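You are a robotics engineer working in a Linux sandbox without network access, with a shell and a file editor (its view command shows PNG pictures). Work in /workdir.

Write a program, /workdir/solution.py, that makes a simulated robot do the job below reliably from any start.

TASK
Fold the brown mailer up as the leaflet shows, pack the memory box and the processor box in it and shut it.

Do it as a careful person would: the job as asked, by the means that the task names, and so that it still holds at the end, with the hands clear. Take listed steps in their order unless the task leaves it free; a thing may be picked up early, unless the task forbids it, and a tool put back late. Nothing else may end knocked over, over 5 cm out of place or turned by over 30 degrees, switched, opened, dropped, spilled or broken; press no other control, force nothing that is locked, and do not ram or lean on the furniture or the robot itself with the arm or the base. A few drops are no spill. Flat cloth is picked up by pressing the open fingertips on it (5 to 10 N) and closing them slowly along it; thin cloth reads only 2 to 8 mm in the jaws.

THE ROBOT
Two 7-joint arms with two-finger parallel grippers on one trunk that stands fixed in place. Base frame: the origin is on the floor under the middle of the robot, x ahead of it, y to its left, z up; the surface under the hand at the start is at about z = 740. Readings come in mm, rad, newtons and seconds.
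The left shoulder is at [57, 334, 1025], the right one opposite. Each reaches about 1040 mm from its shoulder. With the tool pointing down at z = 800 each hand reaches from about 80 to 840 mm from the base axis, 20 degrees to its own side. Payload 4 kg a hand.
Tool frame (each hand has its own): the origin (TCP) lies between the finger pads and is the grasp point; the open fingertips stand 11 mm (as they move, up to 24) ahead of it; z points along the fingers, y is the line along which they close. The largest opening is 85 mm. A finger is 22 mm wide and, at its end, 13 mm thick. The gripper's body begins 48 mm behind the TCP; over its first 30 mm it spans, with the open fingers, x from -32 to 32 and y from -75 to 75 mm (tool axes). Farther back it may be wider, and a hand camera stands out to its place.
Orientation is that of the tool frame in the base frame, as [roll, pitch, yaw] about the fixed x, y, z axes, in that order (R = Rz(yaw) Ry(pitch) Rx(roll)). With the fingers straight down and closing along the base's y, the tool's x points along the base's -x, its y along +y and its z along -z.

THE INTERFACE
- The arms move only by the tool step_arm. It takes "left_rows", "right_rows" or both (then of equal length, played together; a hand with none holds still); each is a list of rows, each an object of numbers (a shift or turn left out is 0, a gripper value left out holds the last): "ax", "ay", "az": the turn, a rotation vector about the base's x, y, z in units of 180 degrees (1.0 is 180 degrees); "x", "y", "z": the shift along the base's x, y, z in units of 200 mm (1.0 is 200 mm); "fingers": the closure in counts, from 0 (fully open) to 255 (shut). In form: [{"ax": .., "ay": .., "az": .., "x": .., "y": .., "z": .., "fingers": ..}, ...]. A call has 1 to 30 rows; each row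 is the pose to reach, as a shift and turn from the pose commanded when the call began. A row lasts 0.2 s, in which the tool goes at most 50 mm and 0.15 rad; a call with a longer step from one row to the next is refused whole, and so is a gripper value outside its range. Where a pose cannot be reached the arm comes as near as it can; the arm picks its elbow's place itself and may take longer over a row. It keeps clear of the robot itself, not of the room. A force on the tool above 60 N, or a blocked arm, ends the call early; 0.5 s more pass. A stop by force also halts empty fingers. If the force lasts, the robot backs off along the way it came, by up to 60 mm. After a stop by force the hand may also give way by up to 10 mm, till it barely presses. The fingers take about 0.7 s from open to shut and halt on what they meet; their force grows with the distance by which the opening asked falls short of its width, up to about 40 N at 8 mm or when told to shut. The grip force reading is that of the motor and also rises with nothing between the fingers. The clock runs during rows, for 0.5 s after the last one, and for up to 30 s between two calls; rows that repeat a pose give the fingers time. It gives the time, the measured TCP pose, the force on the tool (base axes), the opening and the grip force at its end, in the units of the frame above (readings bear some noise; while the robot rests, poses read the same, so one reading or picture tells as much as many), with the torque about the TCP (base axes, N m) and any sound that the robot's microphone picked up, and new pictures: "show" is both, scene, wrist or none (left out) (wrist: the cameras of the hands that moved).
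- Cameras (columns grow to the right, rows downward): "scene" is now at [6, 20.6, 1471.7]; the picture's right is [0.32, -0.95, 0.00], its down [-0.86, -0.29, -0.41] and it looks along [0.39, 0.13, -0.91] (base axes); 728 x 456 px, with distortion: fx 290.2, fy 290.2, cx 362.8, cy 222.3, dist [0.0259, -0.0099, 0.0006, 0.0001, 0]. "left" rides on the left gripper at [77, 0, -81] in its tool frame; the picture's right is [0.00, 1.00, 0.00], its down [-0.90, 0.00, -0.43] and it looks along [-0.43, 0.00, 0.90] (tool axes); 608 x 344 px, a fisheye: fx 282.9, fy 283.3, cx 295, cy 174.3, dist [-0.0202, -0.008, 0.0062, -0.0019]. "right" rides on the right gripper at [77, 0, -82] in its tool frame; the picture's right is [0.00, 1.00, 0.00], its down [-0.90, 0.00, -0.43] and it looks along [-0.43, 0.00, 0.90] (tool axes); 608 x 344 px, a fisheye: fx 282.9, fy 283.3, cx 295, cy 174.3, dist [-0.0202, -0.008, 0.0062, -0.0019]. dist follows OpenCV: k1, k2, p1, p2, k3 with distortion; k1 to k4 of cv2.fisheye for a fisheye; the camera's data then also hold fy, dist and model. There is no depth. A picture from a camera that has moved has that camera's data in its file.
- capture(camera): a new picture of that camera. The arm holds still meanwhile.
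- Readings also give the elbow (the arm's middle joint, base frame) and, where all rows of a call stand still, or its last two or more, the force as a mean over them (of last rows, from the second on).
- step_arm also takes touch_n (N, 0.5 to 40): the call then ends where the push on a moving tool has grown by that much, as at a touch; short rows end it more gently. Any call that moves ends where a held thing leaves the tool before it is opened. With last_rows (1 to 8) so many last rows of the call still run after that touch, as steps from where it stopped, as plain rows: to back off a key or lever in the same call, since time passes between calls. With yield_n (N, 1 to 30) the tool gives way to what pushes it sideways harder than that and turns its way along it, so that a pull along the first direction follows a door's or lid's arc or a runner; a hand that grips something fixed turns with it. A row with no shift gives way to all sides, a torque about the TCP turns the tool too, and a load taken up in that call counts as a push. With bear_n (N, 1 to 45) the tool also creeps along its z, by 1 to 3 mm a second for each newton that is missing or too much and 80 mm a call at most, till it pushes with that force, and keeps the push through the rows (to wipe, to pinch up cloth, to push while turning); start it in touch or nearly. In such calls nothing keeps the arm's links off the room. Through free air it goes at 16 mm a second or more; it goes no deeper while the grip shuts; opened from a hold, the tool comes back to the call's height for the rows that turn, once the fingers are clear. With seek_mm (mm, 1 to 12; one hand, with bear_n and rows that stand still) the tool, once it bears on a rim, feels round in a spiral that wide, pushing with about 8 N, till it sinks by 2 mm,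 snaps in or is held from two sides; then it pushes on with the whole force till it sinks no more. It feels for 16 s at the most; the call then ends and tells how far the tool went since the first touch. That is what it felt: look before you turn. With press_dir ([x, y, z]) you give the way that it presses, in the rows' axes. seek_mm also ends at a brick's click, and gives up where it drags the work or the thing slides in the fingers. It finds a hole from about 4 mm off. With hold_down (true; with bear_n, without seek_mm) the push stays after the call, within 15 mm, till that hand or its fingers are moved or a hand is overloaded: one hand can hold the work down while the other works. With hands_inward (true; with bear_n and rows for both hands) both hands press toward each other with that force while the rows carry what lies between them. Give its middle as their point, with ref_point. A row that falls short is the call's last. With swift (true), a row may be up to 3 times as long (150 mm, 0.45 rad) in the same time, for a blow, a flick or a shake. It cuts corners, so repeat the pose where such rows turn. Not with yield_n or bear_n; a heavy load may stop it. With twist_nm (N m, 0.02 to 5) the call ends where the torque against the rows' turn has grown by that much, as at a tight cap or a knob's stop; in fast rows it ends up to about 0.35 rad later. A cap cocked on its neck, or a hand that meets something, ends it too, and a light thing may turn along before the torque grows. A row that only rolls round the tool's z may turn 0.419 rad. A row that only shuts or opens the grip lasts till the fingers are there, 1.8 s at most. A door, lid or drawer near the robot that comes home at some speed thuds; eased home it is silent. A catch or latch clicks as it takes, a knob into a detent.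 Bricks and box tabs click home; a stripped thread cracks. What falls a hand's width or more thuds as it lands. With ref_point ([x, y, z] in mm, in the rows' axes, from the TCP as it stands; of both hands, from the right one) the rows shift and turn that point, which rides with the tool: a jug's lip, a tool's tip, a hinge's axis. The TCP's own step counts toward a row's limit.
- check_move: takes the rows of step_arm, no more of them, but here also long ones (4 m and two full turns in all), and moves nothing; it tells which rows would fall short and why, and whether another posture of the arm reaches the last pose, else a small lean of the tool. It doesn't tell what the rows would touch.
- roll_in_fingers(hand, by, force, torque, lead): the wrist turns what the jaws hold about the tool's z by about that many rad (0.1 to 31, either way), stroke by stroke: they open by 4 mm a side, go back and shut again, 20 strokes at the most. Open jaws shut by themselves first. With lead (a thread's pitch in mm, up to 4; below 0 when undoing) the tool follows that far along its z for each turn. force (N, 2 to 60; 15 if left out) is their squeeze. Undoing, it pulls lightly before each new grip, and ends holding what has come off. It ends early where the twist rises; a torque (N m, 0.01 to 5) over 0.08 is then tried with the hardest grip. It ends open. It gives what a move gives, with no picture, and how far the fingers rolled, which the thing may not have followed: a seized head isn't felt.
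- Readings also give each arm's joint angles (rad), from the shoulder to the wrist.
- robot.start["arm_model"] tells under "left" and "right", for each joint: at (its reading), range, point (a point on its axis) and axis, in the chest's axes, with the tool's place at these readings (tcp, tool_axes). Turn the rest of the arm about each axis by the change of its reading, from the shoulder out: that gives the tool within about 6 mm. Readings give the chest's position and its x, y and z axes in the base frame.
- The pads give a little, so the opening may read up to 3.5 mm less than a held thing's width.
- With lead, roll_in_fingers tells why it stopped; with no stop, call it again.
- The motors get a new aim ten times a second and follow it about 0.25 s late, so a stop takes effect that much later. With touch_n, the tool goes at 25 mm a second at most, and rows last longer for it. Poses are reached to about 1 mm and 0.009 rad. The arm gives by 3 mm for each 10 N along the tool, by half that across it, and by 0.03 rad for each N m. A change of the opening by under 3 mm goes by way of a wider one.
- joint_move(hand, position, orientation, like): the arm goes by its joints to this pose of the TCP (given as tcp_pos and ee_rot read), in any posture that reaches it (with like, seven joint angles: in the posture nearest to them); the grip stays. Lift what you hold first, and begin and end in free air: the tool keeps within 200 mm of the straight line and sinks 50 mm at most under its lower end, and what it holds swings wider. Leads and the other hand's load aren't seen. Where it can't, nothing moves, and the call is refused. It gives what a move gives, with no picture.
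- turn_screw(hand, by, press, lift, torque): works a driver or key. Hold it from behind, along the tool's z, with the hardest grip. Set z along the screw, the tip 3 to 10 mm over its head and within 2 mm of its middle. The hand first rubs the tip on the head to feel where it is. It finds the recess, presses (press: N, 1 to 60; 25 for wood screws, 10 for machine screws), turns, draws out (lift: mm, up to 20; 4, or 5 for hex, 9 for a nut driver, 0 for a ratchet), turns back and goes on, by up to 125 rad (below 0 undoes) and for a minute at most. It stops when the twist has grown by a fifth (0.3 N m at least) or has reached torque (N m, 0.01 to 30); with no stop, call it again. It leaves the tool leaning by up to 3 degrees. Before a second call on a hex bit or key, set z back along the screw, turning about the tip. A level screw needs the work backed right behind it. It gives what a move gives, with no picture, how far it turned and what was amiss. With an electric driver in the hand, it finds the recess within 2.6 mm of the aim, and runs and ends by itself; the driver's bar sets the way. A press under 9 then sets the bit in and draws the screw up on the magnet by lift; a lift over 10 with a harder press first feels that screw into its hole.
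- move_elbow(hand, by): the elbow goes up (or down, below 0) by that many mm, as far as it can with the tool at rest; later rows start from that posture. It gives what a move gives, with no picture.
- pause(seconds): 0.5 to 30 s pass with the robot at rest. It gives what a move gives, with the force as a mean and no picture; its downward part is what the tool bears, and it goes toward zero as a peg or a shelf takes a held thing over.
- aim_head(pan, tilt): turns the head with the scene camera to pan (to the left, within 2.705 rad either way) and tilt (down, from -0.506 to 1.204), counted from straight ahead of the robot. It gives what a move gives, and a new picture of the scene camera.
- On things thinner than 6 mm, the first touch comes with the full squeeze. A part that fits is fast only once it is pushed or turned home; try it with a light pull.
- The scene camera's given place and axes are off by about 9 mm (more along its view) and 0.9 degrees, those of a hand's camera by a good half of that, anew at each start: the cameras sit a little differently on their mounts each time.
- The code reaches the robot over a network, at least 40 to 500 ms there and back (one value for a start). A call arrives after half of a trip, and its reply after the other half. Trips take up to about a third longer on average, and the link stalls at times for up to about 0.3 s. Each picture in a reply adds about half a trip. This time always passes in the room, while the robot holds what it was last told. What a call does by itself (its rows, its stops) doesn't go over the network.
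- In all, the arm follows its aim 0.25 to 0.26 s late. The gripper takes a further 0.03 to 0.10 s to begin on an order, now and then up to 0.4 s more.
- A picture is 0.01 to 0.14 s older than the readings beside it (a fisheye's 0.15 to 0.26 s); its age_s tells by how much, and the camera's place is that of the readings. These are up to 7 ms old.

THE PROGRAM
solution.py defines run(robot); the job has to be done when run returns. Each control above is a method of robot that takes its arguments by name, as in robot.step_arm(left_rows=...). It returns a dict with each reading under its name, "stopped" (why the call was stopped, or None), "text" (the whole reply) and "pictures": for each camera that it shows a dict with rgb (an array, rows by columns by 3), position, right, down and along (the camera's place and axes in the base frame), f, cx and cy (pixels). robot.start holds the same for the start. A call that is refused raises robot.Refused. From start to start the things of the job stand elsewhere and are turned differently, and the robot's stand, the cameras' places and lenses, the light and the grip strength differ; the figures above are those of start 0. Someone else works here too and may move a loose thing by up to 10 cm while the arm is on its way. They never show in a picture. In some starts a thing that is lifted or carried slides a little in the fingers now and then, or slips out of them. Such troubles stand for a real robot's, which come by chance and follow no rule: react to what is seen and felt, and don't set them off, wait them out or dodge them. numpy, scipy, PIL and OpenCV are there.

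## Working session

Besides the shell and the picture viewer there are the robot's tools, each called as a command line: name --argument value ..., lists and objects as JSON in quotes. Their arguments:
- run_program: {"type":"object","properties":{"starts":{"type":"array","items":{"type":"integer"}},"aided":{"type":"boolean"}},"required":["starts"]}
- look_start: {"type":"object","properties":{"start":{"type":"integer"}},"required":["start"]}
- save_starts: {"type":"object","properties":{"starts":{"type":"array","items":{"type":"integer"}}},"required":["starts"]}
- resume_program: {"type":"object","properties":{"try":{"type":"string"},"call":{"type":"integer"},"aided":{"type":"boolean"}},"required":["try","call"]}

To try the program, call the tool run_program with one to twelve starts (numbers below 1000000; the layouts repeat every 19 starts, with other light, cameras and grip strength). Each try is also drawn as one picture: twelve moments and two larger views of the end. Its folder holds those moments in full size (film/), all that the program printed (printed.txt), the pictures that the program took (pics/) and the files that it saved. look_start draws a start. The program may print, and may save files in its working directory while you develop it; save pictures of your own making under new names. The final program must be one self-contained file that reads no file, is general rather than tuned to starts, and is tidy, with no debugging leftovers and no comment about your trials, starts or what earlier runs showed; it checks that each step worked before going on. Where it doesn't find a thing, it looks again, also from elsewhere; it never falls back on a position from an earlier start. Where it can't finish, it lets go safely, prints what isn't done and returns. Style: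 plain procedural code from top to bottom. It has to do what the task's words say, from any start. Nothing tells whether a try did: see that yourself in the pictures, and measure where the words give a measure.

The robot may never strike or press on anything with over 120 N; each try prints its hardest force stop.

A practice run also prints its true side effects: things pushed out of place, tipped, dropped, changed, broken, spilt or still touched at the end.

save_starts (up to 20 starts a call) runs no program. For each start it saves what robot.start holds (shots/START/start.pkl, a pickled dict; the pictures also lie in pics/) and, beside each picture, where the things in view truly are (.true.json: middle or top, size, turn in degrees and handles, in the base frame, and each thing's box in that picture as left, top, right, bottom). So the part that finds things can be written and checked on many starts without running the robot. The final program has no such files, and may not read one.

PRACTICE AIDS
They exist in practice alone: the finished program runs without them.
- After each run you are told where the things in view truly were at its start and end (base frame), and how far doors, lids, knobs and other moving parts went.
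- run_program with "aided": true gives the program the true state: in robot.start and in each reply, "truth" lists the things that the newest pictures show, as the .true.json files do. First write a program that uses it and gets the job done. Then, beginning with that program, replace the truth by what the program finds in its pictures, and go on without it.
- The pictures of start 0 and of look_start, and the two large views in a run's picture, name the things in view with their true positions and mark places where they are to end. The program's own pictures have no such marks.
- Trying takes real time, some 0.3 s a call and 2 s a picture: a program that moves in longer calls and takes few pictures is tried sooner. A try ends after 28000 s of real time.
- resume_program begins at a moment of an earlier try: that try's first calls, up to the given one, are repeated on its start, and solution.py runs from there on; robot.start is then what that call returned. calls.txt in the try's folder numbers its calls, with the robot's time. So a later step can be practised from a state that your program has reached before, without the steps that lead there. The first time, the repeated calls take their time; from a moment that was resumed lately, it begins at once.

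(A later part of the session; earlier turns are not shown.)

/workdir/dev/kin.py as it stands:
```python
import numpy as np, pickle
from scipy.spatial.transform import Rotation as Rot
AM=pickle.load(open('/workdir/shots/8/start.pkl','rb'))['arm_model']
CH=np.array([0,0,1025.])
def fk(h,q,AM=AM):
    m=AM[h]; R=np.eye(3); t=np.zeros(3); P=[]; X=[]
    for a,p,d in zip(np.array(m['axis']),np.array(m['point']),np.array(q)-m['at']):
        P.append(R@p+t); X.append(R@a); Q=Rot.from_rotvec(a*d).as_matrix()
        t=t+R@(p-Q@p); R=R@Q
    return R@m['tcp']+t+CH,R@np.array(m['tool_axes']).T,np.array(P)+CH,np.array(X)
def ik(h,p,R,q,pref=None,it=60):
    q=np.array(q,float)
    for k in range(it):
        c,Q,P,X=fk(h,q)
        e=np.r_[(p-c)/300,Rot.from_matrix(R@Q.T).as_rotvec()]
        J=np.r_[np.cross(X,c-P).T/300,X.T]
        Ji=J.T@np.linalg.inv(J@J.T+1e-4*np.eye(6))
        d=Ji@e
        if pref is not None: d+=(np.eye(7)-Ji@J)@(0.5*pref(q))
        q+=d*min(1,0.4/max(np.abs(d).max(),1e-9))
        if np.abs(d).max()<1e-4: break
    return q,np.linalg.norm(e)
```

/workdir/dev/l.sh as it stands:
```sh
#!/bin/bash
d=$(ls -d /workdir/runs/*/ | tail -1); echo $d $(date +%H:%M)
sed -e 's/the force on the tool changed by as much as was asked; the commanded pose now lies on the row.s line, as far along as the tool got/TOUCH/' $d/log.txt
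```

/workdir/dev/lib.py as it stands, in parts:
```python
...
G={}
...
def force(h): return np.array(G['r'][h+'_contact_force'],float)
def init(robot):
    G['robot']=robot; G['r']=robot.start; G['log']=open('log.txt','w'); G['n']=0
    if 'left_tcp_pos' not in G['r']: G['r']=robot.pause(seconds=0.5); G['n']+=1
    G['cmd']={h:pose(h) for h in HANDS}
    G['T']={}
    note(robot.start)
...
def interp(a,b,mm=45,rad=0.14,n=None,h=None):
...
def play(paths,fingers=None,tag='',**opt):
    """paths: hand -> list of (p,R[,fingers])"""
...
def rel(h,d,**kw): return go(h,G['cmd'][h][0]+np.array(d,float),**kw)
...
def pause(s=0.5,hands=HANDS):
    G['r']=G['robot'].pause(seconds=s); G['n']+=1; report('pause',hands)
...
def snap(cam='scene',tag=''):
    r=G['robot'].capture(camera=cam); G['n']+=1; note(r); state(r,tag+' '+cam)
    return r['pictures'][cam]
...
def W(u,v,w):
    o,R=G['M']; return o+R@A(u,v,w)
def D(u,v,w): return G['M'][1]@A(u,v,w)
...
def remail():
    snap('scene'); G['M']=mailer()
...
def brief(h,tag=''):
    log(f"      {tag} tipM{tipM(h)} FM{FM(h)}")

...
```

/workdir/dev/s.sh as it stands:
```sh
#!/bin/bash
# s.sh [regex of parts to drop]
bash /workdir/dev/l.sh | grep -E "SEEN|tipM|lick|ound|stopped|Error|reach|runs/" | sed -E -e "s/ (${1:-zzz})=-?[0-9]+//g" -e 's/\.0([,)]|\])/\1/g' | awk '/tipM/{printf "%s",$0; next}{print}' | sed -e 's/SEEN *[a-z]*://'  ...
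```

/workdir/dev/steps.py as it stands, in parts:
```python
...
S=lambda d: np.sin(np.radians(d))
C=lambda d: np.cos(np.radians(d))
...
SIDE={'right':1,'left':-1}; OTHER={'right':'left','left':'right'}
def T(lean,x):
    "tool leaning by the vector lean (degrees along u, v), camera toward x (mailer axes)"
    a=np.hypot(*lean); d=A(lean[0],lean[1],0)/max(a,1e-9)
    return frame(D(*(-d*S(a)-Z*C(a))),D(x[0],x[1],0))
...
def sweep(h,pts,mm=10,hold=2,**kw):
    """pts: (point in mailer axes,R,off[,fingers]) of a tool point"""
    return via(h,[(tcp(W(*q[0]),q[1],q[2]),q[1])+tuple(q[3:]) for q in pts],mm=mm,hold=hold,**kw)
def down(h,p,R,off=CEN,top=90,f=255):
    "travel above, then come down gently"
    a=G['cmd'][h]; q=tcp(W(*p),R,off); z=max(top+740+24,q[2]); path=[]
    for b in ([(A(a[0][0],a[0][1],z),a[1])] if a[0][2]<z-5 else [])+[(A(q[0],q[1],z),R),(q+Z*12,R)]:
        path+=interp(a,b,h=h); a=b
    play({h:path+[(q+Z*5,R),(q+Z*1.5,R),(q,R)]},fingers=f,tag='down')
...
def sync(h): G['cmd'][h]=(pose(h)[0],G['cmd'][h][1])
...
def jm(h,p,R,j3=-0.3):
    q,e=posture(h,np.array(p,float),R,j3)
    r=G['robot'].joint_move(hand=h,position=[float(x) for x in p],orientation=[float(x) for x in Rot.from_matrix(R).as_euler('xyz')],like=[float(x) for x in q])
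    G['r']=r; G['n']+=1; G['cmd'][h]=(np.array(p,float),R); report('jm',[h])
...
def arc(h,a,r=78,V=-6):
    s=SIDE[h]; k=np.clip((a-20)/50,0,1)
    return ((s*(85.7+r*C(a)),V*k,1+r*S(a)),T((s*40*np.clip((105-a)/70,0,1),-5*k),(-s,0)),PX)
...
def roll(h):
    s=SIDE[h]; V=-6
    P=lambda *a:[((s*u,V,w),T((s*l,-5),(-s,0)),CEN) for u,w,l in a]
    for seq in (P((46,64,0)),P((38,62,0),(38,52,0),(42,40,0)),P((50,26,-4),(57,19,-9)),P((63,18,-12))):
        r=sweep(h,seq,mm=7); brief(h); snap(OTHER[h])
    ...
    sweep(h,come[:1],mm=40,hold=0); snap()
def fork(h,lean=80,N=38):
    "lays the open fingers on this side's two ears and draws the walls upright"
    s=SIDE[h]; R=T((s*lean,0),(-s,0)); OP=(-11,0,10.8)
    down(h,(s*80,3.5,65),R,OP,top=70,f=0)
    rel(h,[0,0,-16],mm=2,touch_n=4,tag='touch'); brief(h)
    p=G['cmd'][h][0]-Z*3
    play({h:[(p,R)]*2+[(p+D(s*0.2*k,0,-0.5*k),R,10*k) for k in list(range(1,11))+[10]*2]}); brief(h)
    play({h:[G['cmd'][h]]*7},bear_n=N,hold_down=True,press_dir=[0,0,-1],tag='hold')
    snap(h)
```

```bash
cd /workdir && python3 - <<'E'
s=open('dev/steps.py').read()
a=s.index('def fork(')
s=s[:a]+'''def cnt(gap): return float(np.interp(gap,[0,20,46.7,55.2,65.1,75.1,85.3],[245,195,111,90,60,30,0]))
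def fork(h,lean=80,N=38,V=1):
    "lays the open fingers on this side's two ears and draws the walls upright"
    s=SIDE[h]; R=T((s*lean,0),(-s,0)); OP=(-11,0,21)
    down(h,(s*80,V,62),R,OP,top=70,f=cnt(32))
    rel(h,[0,0,-20],mm=2,touch_n=4,tag='touch'); brief(h); snap(h)
    p=G['cmd'][h][0]-Z*3
    play({h:[(p,R)]*2+[(p+D(0,0,-1.1*k),R,cnt(32-2.7*k)) for k in list(range(1,11))+[10]*2]}); brief(h); snap(h)
    play({h:[G['cmd'][h]]*7},bear_n=N,hold_down=True,press_dir=[0,0,-1],tag='hold')
    snap(h)
'''
s=s.replace("P((50,26,-4),(57,19,-9)),P((63,18,-12))):","P((50,30,0),(58,26,0)),P((65,25,0),(70.5,25,0))):")
open('dev/steps.py','w').write(s)
E
cat > solution.py <<'E'
import sys; sys.path.insert(0,'/workdir/dev')
from steps import *
def run(robot):
    init(robot); remail()
    rel('left',[0,30,120]); rel('left',[0,150,0])
    jm('left',W(-170,0,170),T((-60,0),(1,0)),-1.0)
    fork('left'); remail()
    if abs(G['T']['brown mailer']['yaw']+91)>3: return
    h='right'
    sweep(h,[arc(h,a) for a in (60,70,80,90,100,111)],hold=1); brief(h); snap()
    roll(h)
    for k in range(7):
        rel(h,[0,0,-3],mm=1.5,hold=2); brief(h); snap(OTHER[h])
        if np.linalg.norm(force(h))>22: break
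    rel(h,D(-15,0,5),mm=4,hold=2); brief(h); snap(OTHER[h])
    pause()
E
```

```text
(no output)
```

resume_program --try "044_start10" --call 127 --aided true

```text
start 10: the program ran to its end; ended at 298 s after 12 calls; force stops 0; side effects: mailer left front ear is still touched; picture: runs/049_start10/film.png
truly, at the start (base frame, mm): brown mailer middle [455.0, -89.0, 741.0], turned 176.0 degrees; memory box middle [321.0, 141.0, 748.0], turned -135.0 degrees; brown mailer inside top [454.0, -93.0, 742.0], turned 176.0 degrees; processor box middle [457.0, 129.0, 748.0], turned -18.0 degrees; key switch middle [439.0, 274.0, 756.0], turned -90.0 degrees; key switch middle [439.0, 316.0, 756.0], turned -90.0 degrees; small knob middle [483.0, 402.0, 748.0], turned -90.0 degrees; key switch middle [395.0, 274.0, 756.0], turned -90.0 degrees; key switch middle [395.0, 316.0, 756.0], turned -90.0 degrees; rubber stamp middle [635.0, 115.0, 779.0], turned -100.0 degrees; leaflet middle [737.0, 460.0, 873.0], turned -90.0 degrees; switch holder middle [373.0, 295.0, 747.0], turned -90.0 degrees; small knob middle [483.0, 460.0, 748.0], turned -90.0 degrees; brown mailer lid middle [444.0, -245.0, 741.0], turned to -0.0 degrees (shut 90.0, open 0.0); key switch middle [351.0, 274.0, 756.0], turned -90.0 degrees; key switch middle [351.0, 316.0, 756.0], turned -90.0 degrees
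truly, at the end (base frame, mm): brown mailer middle [333.0, -165.0, 742.0], turned -97.0 degrees; memory box middle [321.0, 141.0, 748.0], turned -135.0 degrees; brown mailer inside top [337.0, -166.0, 743.0], turned -97.0 degrees; processor box middle [457.0, 129.0, 748.0], turned -18.0 degrees; brown mailer left front ear middle [315.0, -71.0, 766.0], turned to 69.6 degrees (shut 90.0, open 0.0); brown mailer right inner wall middle [314.0, -307.0, 808.0], turned to 25.3 degrees (shut 90.0, open 0.0); brown mailer left outer wall middle [347.0, -52.0, 741.0], turned to 1.0 degrees (shut 90.0, open 0.0); brown mailer left back ear middle [384.0, -81.0, 773.0], turned to 73.2 degrees (shut 90.0, open 0.0); brown mailer right wall top middle [316.0, -295.0, 781.0], turned to 1.3 degrees (shut 90.0, open 0.0); brown mailer left wall top middle [351.0, -22.0, 741.0], turned to 1.1 degrees (shut 90.0, open 0.0); brown mailer left inner wall middle [355.0, 7.0, 742.0], turned to 0.0 degrees (shut 90.0, open 0.0); brown mailer right outer wall middle [319.0, -272.0, 762.0], turned to 38.9 degrees (shut 90.0, open 0.0); brown mailer left lid wing middle [433.0, -78.0, 841.0], turned to 0.7 degrees (shut 90.0, open 0.0); brown mailer right back ear middle [361.0, -259.0, 776.0], turned to 74.4 degrees (shut 90.0, open 0.0); brown mailer front wall middle [283.0, -159.0, 770.0], turned to 91.9 degrees (shut 90.0, open 0.0); brown mailer right front ear middle [294.0, -245.0, 769.0], turned to 88.2 degrees (shut 90.0, open 0.0)
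truly, parts that move: brown mailer lid turns from 90 (shut) to 0 (open) degrees: -0 at the start, -0 to 0.7 on the way, 0.7 at the end; brown mailer right inner wall turns from 90 (shut) to 0 (open) degrees: 25.4 at the start, 25.3 to 25.4 on the way, 25.3 at the end; brown mailer front wall turns from 90 (shut) to 0 (open) degrees: 73.2 at the start, 73.2 to 92.1 on the way, 91.9 at the end; brown mailer back wall turns from 90 (shut) to 0 (open) degrees: 69.3 at the start, 69.3 to 69.3 on the way, 69.3 at the end; brown mailer right wall top turns from 90 (shut) to 0 (open) degrees: 1.4 at the start, 1.3 to 1.4 on the way, 1.3 at the end; brown mailer right front ear turns from 90 (shut) to 0 (open) degrees: 73.3 at the start, 73.3 to 88.2 on the way, 88.2 at the end; brown mailer right back ear turns from 90 (shut) to 0 (open) degrees: 74.4 at the start, 74.4 to 74.4 on the way, 74.4 at the end; brown mailer right outer wall turns from 90 (shut) to 0 (open) degrees: 45.6 at the start, 38.9 to 45.6 on the way, 38.9 at the end
```

```bash
cd /workdir && bash dev/s.sh 'L[owi][a-z]+|Rwg|Tk'; bash dev/l.sh | tail -1; python3 dev/m.py -c 4 -s 1.3 -crop 150,60,450,344 '*left*'
```

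```text
/workdir/runs/049_start10/ 11:58
[1] ([326, -162, 741], -91, 0) F=73 B=69 Lfe=74 Lbe=73 Rfe=73 Rbe=74 Row=46 Rwt=1 Riw=25
[6] 291.9 touch L p[329. -63.2 809.8] e[0.9 0.4 0. ] a[ 0.1 -0.2 -0.1] F[-0.6 0.9 1.1] g32.9 stopped in row 6 (left hand): TOUCH
 tipM[-75.3 1.3 65.6] FM[-0.9 -0.6 1.1][7] ([333, -165, 741], -97, 0) F=75 Lfe=72 Lbe=73 Rfe=73 Rbe=74 Row=45 Rwt=1 Riw=25
 tipM[-75.9 3.2 58.8] FM[-1.2 3. 13.2][9] ([333, -165, 741], -97, 0) F=92 Lfe=70 Lbe=73 Rbe=74 Row=39 Rwt=1 Riw=25
[11] ([333, -165, 742], -97, 1) F=92 Lfe=70 Lbe=73 Rfe=88 Rbe=74 Row=39 Rwt=1 Riw=25
[12] ([333, -165, 742], -97, 1) F=92 Lfe=70 Lbe=73 Rfe=88 Rbe=74 Row=39 Rwt=1 Riw=25
[12] SEEN  scene: ([333.0, -165.0, 742.0], -97.0, 1) F=92 Lfe=70 Lbe=73 Low=1 Lwt=1 Liw=0 Lwg=1 Rfe=88 Rbe=74 Row=39 Rwt=1 Riw=25
['176_left.png', '179_left.png', '181_left.png'] (1170, 369)
```

View /workdir/tmp/a.png

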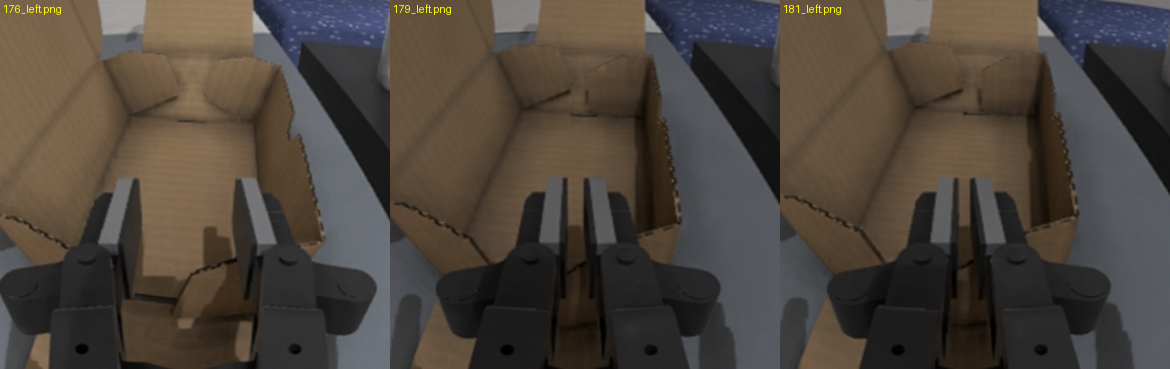

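```bash
cd /workdir && python3 - <<'E'
s=open('solution.py').read()
s=s.replace("""    rel('left',[0,30,120]); rel('left',[0,150,0])
    jm('left',W(-170,0,170),T((-60,0),(1,0)),-1.0)
""","""    rel('left',[0,30,120]); remail(); rel('left',[0,150,0]); remail()
    jm('left',W(-190,0,170),T((-60,0),(1,0)),-1.0); remail()
    y0=G['T']['brown mailer']['yaw']
""").replace("['yaw']+91)>3","['yaw']-y0)>3")
open('solution.py','w').write(s)
E
```

```text
(no output)
```

resume_program --try "044_start10" --call 127 --aided true

```text
start 10: the program ran to its end; ended at 328 s after 42 calls; force stops 0; side effects: none; picture: runs/050_start10/film.png
truly, at the start (base frame, mm): brown mailer middle [455.0, -89.0, 741.0], turned 176.0 degrees; memory box middle [321.0, 141.0, 748.0], turned -135.0 degrees; brown mailer inside top [454.0, -93.0, 742.0], turned 176.0 degrees; processor box middle [457.0, 129.0, 748.0], turned -18.0 degrees; key switch middle [439.0, 274.0, 756.0], turned -90.0 degrees; key switch middle [439.0, 316.0, 756.0], turned -90.0 degrees; small knob middle [483.0, 402.0, 748.0], turned -90.0 degrees; key switch middle [395.0, 274.0, 756.0], turned -90.0 degrees; key switch middle [395.0, 316.0, 756.0], turned -90.0 degrees; rubber stamp middle [635.0, 115.0, 779.0], turned -100.0 degrees; leaflet middle [737.0, 460.0, 873.0], turned -90.0 degrees; switch holder middle [373.0, 295.0, 747.0], turned -90.0 degrees; small knob middle [483.0, 460.0, 748.0], turned -90.0 degrees; brown mailer lid middle [444.0, -245.0, 741.0], turned to -0.0 degrees (shut 90.0, open 0.0); key switch middle [351.0, 274.0, 756.0], turned -90.0 degrees; key switch middle [351.0, 316.0, 756.0], turned -90.0 degrees
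truly, at the end (base frame, mm): brown mailer middle [325.0, -211.0, 741.0], turned -91.0 degrees; memory box middle [321.0, 141.0, 748.0], turned -135.0 degrees; brown mailer inside top [329.0, -211.0, 742.0], turned -91.0 degrees; processor box middle [457.0, 129.0, 748.0], turned -18.0 degrees; brown mailer left wall top middle [327.0, -66.0, 741.0], turned to 0.9 degrees (shut 90.0, open 0.0); brown mailer left inner wall middle [328.0, -37.0, 742.0], turned to 0.0 degrees (shut 90.0, open 0.0); brown mailer left outer wall middle [327.0, -97.0, 741.0], turned to 0.1 degrees (shut 90.0, open 0.0); brown mailer front wall middle [270.0, -209.0, 768.0], turned to 82.3 degrees (shut 90.0, open 0.0); brown mailer left front ear middle [291.0, -115.0, 770.0], turned to 57.8 degrees (shut 90.0, open 0.0); brown mailer left back ear middle [365.0, -116.0, 771.0], turned to 56.9 degrees (shut 90.0, open 0.0); brown mailer back wall middle [382.0, -212.0, 768.0], turned to 77.6 degrees (shut 90.0, open 0.0); brown mailer right front ear middle [290.0, -298.0, 770.0], turned to 78.7 degrees (shut 90.0, open 0.0); brown mailer right back ear middle [359.0, -301.0, 771.0], turned to 74.5 degrees (shut 90.0, open 0.0); brown mailer right outer wall middle [323.0, -317.0, 761.0], turned to 44.0 degrees (shut 90.0, open 0.0); brown mailer lid middle [398.0, -212.0, 845.0], turned to 0.5 degrees (shut 90.0, open 0.0); brown mailer left lid wing middle [400.0, -114.0, 846.0], turned to 1.0 degrees (shut 90.0, open 0.0)
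truly, parts that move: brown mailer lid turns from 90 (shut) to 0 (open) degrees: -0 at the start, -0 to 0.7 on the way, 0.5 at the end; brown mailer right inner wall turns from 90 (shut) to 0 (open) degrees: 25.4 at the start, 25.3 to 130.9 on the way, 71.1 at the end; brown mailer front wall turns from 90 (shut) to 0 (open) degrees: 73.2 at the start, 73.2 to 92 on the way, 82.3 at the end; brown mailer back wall turns from 90 (shut) to 0 (open) degrees: 69.3 at the start, 69.3 to 91.9 on the way, 77.6 at the end; brown mailer right wall top turns from 90 (shut) to 0 (open) degrees: 1.4 at the start, 0.4 to 10.1 on the way, 0.4 at the end; brown mailer right front ear turns from 90 (shut) to 0 (open) degrees: 73.3 at the start, 73.3 to 89.4 on the way, 78.7 at the end; brown mailer right back ear turns from 90 (shut) to 0 (open) degrees: 74.4 at the start, 74.4 to 89.4 on the way, 74.5 at the end; brown mailer right outer wall turns from 90 (shut) to 0 (open) degrees: 45.6 at the start, 15 to 87 on the way, 44 at the end
```

```bash
cd /workdir && bash dev/s.sh 'L[owi][a-z]+|Rwg|Tk'; bash dev/l.sh | tail -1; python3 dev/m.py -c 5 -s 1.0 -crop 150,20,450,344 '*left*'
```

```text
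/workdir/runs/050_start10/ 12:02
[1] ([326, -162, 741], -91, 0) F=73 B=69 Lfe=74 Lbe=73 Rfe=73 Rbe=74 Row=46 Rwt=1 Riw=25
[3] ([326, -162, 741], -91, 0) F=73 B=69 Lfe=74 Rfe=73 Rbe=74 Row=46 Rwt=1 Riw=25
[5] ([326, -162, 741], -91, 0) Lfe=74 Lbe=73 Rfe=73 Rbe=74 Row=46 Rwt=1 Riw=25
[7] ([326, -162, 741], -91, 0) Lfe=74 Lbe=73 Rfe=73 Rbe=74 Row=46 Rwt=1 Riw=25
[9] 294.2 touch L p[327.2 -63.4 805.2] e[-0.9 0. 0. ] a[-0.1 0. 0.2] F[0.2 0. 2.4] g32.9 stopped in row 9 (left hand): TOUCH
 tipM[-75.1 -0.4 61.1] FM[-0. 0.2 2.4][10] ([326, -162, 741], -91, 0) F=73 Lfe=73 Lbe=72 Rfe=73 Rbe=74 Row=46 Rwt=1 Riw=25
 tipM[-76.1 0.5 52. ] FM[-1.3 -0.8 8.6][12] ([326, -162, 742], -91, 1) F=90 B=87 Lfe=73 Lbe=72 Row=32 Rwt=1 Riw=25
[14] ([326, -162, 746], -91, 4) F=91 B=90 Lfe=74 Lbe=73 Rfe=85 Row=15 Rwt=6 Riw=38
[15] ([326, -162, 746], -91, 4) F=91 B=90 Lfe=74 Lbe=73 Rfe=85 Row=15 Rwt=6 Riw=39
 tipM[68.3 -7. 74.9] FM[-0.4 0.7 -0.2][17] ([326, -163, 742], -91, 1) Lfe=74 Lbe=73 Rfe=89 Rbe=89 Row=77 Rwt=8 Riw=80
 tipM[45.9 -5.7 64. ] FM[0.1 0.6 0. ][19] ([326, -163, 742], -91, 1) Lfe=74 Lbe=73 Rfe=89 Rbe=89 Row=82 Rwt=9 Riw=89
 tipM[40.8 -5.3 39.8] FM[-1.7 0.2 3. ][21] ([326, -163, 741], -91, 0) F=92 B=92 Lfe=73 Lbe=73 Rfe=89 Rbe=89 Row=84 Rwt=10 Riw=116
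 tipM[43.1 -5.3 33.8] FM[-21.9 -3.3 24.1][23] ([326, -163, 741], -91, 0) F=92 B=92 Lfe=72 Lbe=72 Rfe=89 Rbe=89 Row=87 Rwt=2 Riw=131
 tipM[71. -7.1 21.9] FM[ 0.4 -0.5 0.4][25] ([325, -211, 741], -91, 0) F=82 B=78 Lfe=58 Lbe=57 Rfe=79 Rbe=74 Row=44 Riw=71
 tipM[71.5 -5.7 20. ] FM[-0.6 -0.5 -0.2][27] ([325, -211, 741], -91, 0) F=82 B=78 Lfe=58 Lbe=57 Rfe=79 Rbe=74 Row=44 Riw=71
 tipM[70.9 -5.1 18.5] FM[ 0.1 -0.7 -0.3][29] ([325, -211, 741], -91, 0) F=82 B=78 Lfe=58 Lbe=57 Rfe=79 Rbe=74 Row=44 Riw=71
 tipM[70.5 -6.3 15.6] FM[-0.1 0.1 0.5][31] ([325, -211, 741], -91, 0) F=82 B=78 Lfe=58 Lbe=57 Rfe=79 Rbe=74 Row=44 Riw=71
 tipM[71.3 -5. 11.9] FM[-0.1 -0.1 0.5][33] ([325, -211, 741], -91, 0) F=82 B=78 Lfe=58 Lbe=57 Rfe=79 Rbe=74 Row=44 Rwt=0 Riw=71
 tipM[71.3 -5.9 9.4] FM[ 0.5 0.2 -0.3][35] ([325, -211, 741], -91, 0) F=82 B=78 Lfe=58 Lbe=57 Rfe=79 Rbe=74 Row=44 Rwt=0 Riw=71
 tipM[70.8 -4.7 7. ] FM[ 0.4 -0.3 0.2][37] ([325, -211, 741], -91, 0) F=82 B=78 Lfe=58 Lbe=57 Rfe=79 Rbe=74 Row=44 Rwt=0 Riw=71
 tipM[71.4 -5.3 2.6] FM[-0.3 -0.6 0.1][39] ([325, -211, 741], -91, 0) F=82 B=78 Lfe=58 Lbe=57 Rfe=79 Rbe=74 Row=44 Rwt=0 Riw=71
 tipM[55.9 -5.9 8. ] FM[0.2 0. 0.2][41] ([325, -211, 741], -91, 0) F=82 B=78 Lfe=58 Lbe=57 Rfe=79 Rbe=74 Row=44
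[42] 328.3 pause L p[327.4 -63.9 770.6] e[  0.5  -3.3 -20.6] a[ 5.9  0.4 -0.4] F[12.9 15.9 39.2] g6.0 R p[ 317.1 -217.9  771.8] e[-0.2  0.   0. ] a[ 0.1  0.1 -0.2] F[-0.2 -0.9  0.4] g0.0 
['179_left.png', '181_left.png', '183_left.png', '188_left.png', '190_left.png', '192_left.png', '194_left.png', '196_left.png', '198_left.png', '200_left.png', '202_left.png', '205_left.png', '207_left.png', '209_left.png', '211_left.png'] (1500, 972)
```

View /workdir/tmp/a.png

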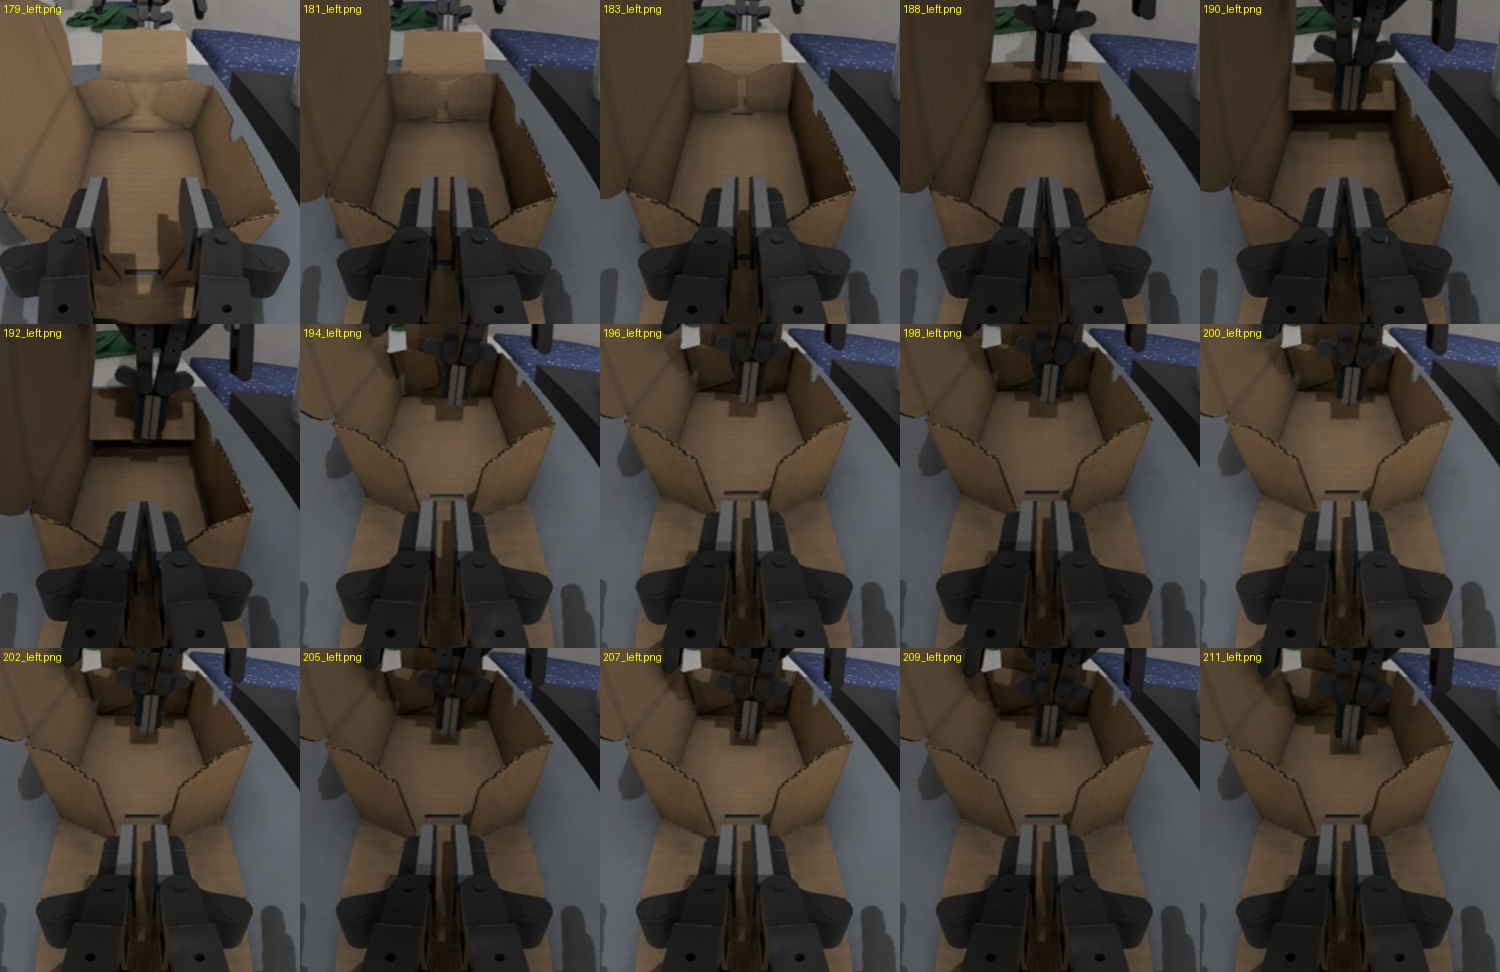

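```bash
cd /workdir && cat >> dev/steps.py <<'E'
def lay(h,N=18):
    "folds the inner wall flat and bears on the wall top"
    s=SIDE[h]; Q=lambda a,b=0:T((s*a,b),(-s,0))
    sweep(h,[((s*57,-6,64),Q(0,-5),NX),((s*57,-3,63),Q(40,-2),NX),((s*62,0,62),Q(78),NX)],hold=1); brief(h); snap()
    sweep(h,[((s*73,0,61.5),Q(78),NX)],mm=4,hold=1); brief(h); snap()
    play({h:[G['cmd'][h]]*7},bear_n=N,hold_down=True,press_dir=[0,0,-1],tag='hold'); brief(h); snap()
def square(h,lean=80,V=1):
    "presses this side's ear tips down, which stands the front and back walls upright"
    s=SIDE[h]; R=T((s*lean,0),(-s,0)); OP=(-11,0,21)
    down(h,(s*80,V,56),R,OP,top=70,f=cnt(32))
    rel(h,[0,0,-20],mm=2,touch_n=4,tag='touch'); brief(h); snap(h)
    p=G['cmd'][h][0]-Z*3
    play({h:[(p,R)]*2+[(p+D(0,0,-1.1*k),R,cnt(32-2.7*k)) for k in list(range(1,11))+[10]*2]}); brief(h); snap(h)
    rel(h,[0,0,50],mm=10,hold=2); snap(h)
def tuck(h,lean=38,V=-5):
    "pushes the far inner wall down and home"
    s=-SIDE[h]; R=T((-s*lean,0),(s,0))
    pt=lambda a,r=36:((s*(81+r*C(a)),V,57+r*S(a)),R,PX)
    sweep(h,[((s*20,V,100),R,PX,255),pt(165,42)],mm=30,hold=0)
    for seq in ([pt(a) for a in (180,195,210,225,240)],[pt(255)],[pt(265)],[pt(270)],[pt(275)],[pt(280)]):
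        sweep(h,seq,mm=6); brief(h); snap(h)
        if np.linalg.norm(force(h))>12: break
    sweep(h,[pt(240),pt(200,45)],mm=10); snap(h)
E
cat > solution.py <<'E'
import sys; sys.path.insert(0,'/workdir/dev')
from steps import *
def run(robot):
    init(robot); remail()
    h='right'
    sweep(h,[arc(h,a) for a in (60,70,80,90,100,111)],hold=1); brief(h); snap()
    lay(h)
    rel('left',[0,0,30],mm=8); sync('left')
    rel('left',[0,30,120]); rel('left',[0,170,0])
    jm('left',W(-210,0,170),T((-60,0),(1,0)),-1.0); remail()
    square('left'); remail()
    tuck('left')
    pause()
E
```

```text
(no output)
```

resume_program --try "044_start10" --call 125 --aided true

```text
start 10: the program ran to its end; ended at 321 s after 28 calls; force stops 0; side effects: mailer right inner is still touched; picture: runs/051_start10/film.png
truly, at the start (base frame, mm): brown mailer middle [455.0, -89.0, 741.0], turned 176.0 degrees; memory box middle [321.0, 141.0, 748.0], turned -135.0 degrees; brown mailer inside top [454.0, -93.0, 742.0], turned 176.0 degrees; processor box middle [457.0, 129.0, 748.0], turned -18.0 degrees; key switch middle [439.0, 274.0, 756.0], turned -90.0 degrees; key switch middle [439.0, 316.0, 756.0], turned -90.0 degrees; small knob middle [483.0, 402.0, 748.0], turned -90.0 degrees; key switch middle [395.0, 274.0, 756.0], turned -90.0 degrees; key switch middle [395.0, 316.0, 756.0], turned -90.0 degrees; rubber stamp middle [635.0, 115.0, 779.0], turned -100.0 degrees; leaflet middle [737.0, 460.0, 873.0], turned -90.0 degrees; switch holder middle [373.0, 295.0, 747.0], turned -90.0 degrees; small knob middle [483.0, 460.0, 748.0], turned -90.0 degrees; brown mailer lid middle [444.0, -245.0, 741.0], turned to -0.0 degrees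 (shut 90.0, open 0.0); key switch middle [351.0, 274.0, 756.0], turned -90.0 degrees; key switch middle [351.0, 316.0, 756.0], turned -90.0 degrees
truly, at the end (base frame, mm): brown mailer middle [330.0, -178.0, 742.0], turned -93.0 degrees; memory box middle [321.0, 141.0, 748.0], turned -135.0 degrees; processor box middle [457.0, 129.0, 748.0], turned -18.0 degrees; brown mailer right wall top middle [326.0, -266.0, 799.0], turned to 13.3 degrees (shut 90.0, open 0.0); brown mailer right inner wall middle [327.0, -242.0, 788.0], turned to 109.1 degrees (shut 90.0, open 0.0); brown mailer right outer wall middle [326.0, -265.0, 769.0], turned to 87.5 degrees (shut 90.0, open 0.0); brown mailer right front ear middle [293.0, -260.0, 770.0], turned to 88.9 degrees (shut 90.0, open 0.0); brown mailer front wall middle [275.0, -175.0, 769.0], turned to 81.3 degrees (shut 90.0, open 0.0); brown mailer right back ear middle [359.0, -263.0, 770.0], turned to 88.9 degrees (shut 90.0, open 0.0); brown mailer back wall middle [385.0, -181.0, 769.0], turned to 80.8 degrees (shut 90.0, open 0.0); brown mailer right lid wing middle [393.0, -280.0, 847.0], turned to 0.2 degrees (shut 90.0, open 0.0); brown mailer lid middle [397.0, -182.0, 846.0], turned to 0.6 degrees (shut 90.0, open 0.0); brown mailer left front ear middle [300.0, -86.0, 771.0], turned to 71.6 degrees (shut 90.0, open 0.0); brown mailer left back ear middle [368.0, -90.0, 772.0], turned to 72.6 degrees (shut 90.0, open 0.0); brown mailer left outer wall middle [335.0, -64.0, 742.0], turned to -0.1 degrees (shut 90.0, open 0.0); brown mailer left lid wing middle [402.0, -84.0, 848.0], turned to 1.0 degrees (shut 90.0, open 0.0)
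truly, parts that move: brown mailer lid turns from 90 (shut) to 0 (open) degrees: -0 at the start, -0 to 0.7 on the way, 0.6 at the end; brown mailer right wall top turns from 90 (shut) to 0 (open) degrees: 2.4 at the start, 0.5 to 13.9 on the way, 13.3 at the end; brown mailer right outer wall turns from 90 (shut) to 0 (open) degrees: -0.2 at the start, -0.2 to 96 on the way, 87.5 at the end; brown mailer right inner wall turns from 90 (shut) to 0 (open) degrees: -0 at the start, -0 to 118.8 on the way, 109.1 at the end; brown mailer right front ear turns from 90 (shut) to 0 (open) degrees: 73.3 at the start, 73.3 to 109.5 on the way, 88.9 at the end; brown mailer right back ear turns from 90 (shut) to 0 (open) degrees: 74.4 at the start, 74.4 to 105.9 on the way, 88.9 at the end; brown mailer left inner wall turns from 90 (shut) to 0 (open) degrees: 0 at the start, 0 to 0 on the way, 0 at the end; brown mailer left wall top turns from 90 (shut) to 0 (open) degrees: 1.2 at the start, 1.1 to 1.2 on the way, 1.1 at the end
```

```bash
cd /workdir && bash dev/s.sh 'L[owi][a-z]+|Rwg|Tk'; bash dev/l.sh | tail -1; python3 dev/m.py -c 5 -s 1.0 -crop 150,20,450,344 '*left*'
```

```text
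/workdir/runs/051_start10/ 12:08
[1] ([326, -163, 741], -91, 0) F=73 B=69 Lfe=74 Lbe=73 Rfe=73 Rbe=74 Row=46 Rwt=1 Riw=26
 tipM[69.6 -3.7 75.1] FM[ 0.6 -0.7 0.1][3] ([326, -163, 741], -91, 0) F=73 B=69 Lfe=74 Lbe=73 Rfe=109 Rbe=106 Row=96 Rwt=9 Riw=44
 tipM[59.9 1. 73.3] FM[-0.3 -1.3 2.9][5] ([326, -164, 741], -91, 0) F=70 B=67 Lfe=74 Lbe=73 Rfe=94 Rbe=94 Row=92 Rwt=12 Riw=76
 tipM[70.2 0.9 72.8] FM[0.5 0.4 1.5][7] ([326, -164, 741], -91, 0) F=70 B=67 Lfe=74 Lbe=73 Rfe=86 Rbe=86 Row=82 Rwt=11 Riw=86
 tipM[70. 0.6 68.4] FM[ 0.6 2.9 16.8][9] ([326, -164, 741], -91, 0) F=70 B=67 Lfe=74 Lbe=73 Rfe=86 Rbe=86 Row=83 Rwt=14 Riw=97
[10] 289.6 L p[ 321.7 -178.2 773.6] e[0. 0. 0.] a[0. 0. 0.] F[ 0.2 -0.7 1. ] g20.3 stopped in row 4 (left hand): the held thing left the tool; the commanded pose is now the measured one
[14] ([326, -163, 742], -91, 1) F=70 B=67 Rfe=87 Rbe=86 Row=83 Rwt=13 Riw=98
[16] 306.1 touch L p[328.3 -63.8 806. ] e[-0.5 0.6 0. ] a[-0.1 -0.1 -0.1] F[-0.7 0.8 1. ] g33.2 stopped in row 5 (left hand): TOUCH
 tipM[-75.7 0.5 61.9] FM[-0.8 -0.7 1. ][17] ([326, -163, 741], -91, 0) F=70 Lfe=74 Lbe=72 Rfe=86 Rbe=86 Row=82 Rwt=13 Riw=97
 tipM[-76.2 0.8 53.1] FM[-3.1 -0.5 9.3][19] ([326, -163, 741], -91, 0) B=81 Lfe=71 Lbe=71 Rfe=88 Rbe=88 Row=82 Rwt=13 Riw=99
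[21] ([326, -163, 741], -91, 0) F=79 B=80 Lfe=72 Lbe=73 Rfe=87 Rbe=87 Row=81 Rwt=13 Riw=99
[22] ([326, -163, 741], -91, 0) B=80 Lfe=72 Lbe=73 Rfe=87 Rbe=87 Row=81 Rwt=13 Riw=99
 tipM[50.3 -2.8 34.2] FM[-19.1 -3.4 28.1][25] ([330, -177, 741], -93, 0) F=81 B=81 Lfe=72 Rfe=98 Rbe=98 Row=89 Rwt=2 Riw=119
[27] ([330, -178, 742], -93, 0) F=81 B=81 Lfe=72 Rfe=89 Rbe=89 Row=88 Rwt=13 Riw=109
[28] 321.3 pause L p[ 320.7 -178.8  794.3] e[-0.  -0.2  0.3] a[ 0.  0. -0.] F[ 0.4 -1.1 -0.4] g0.0 R p[ 324.4 -256.5  811.2] e[-0.6 -0.1 -2. ] a[-0.3  0.1  0.1] F[ 1.4 -0.9 18.2] g0.0 
['183_left.png', '185_left.png', '187_left.png', '191_left.png', '193_left.png'] (1500, 324)
```

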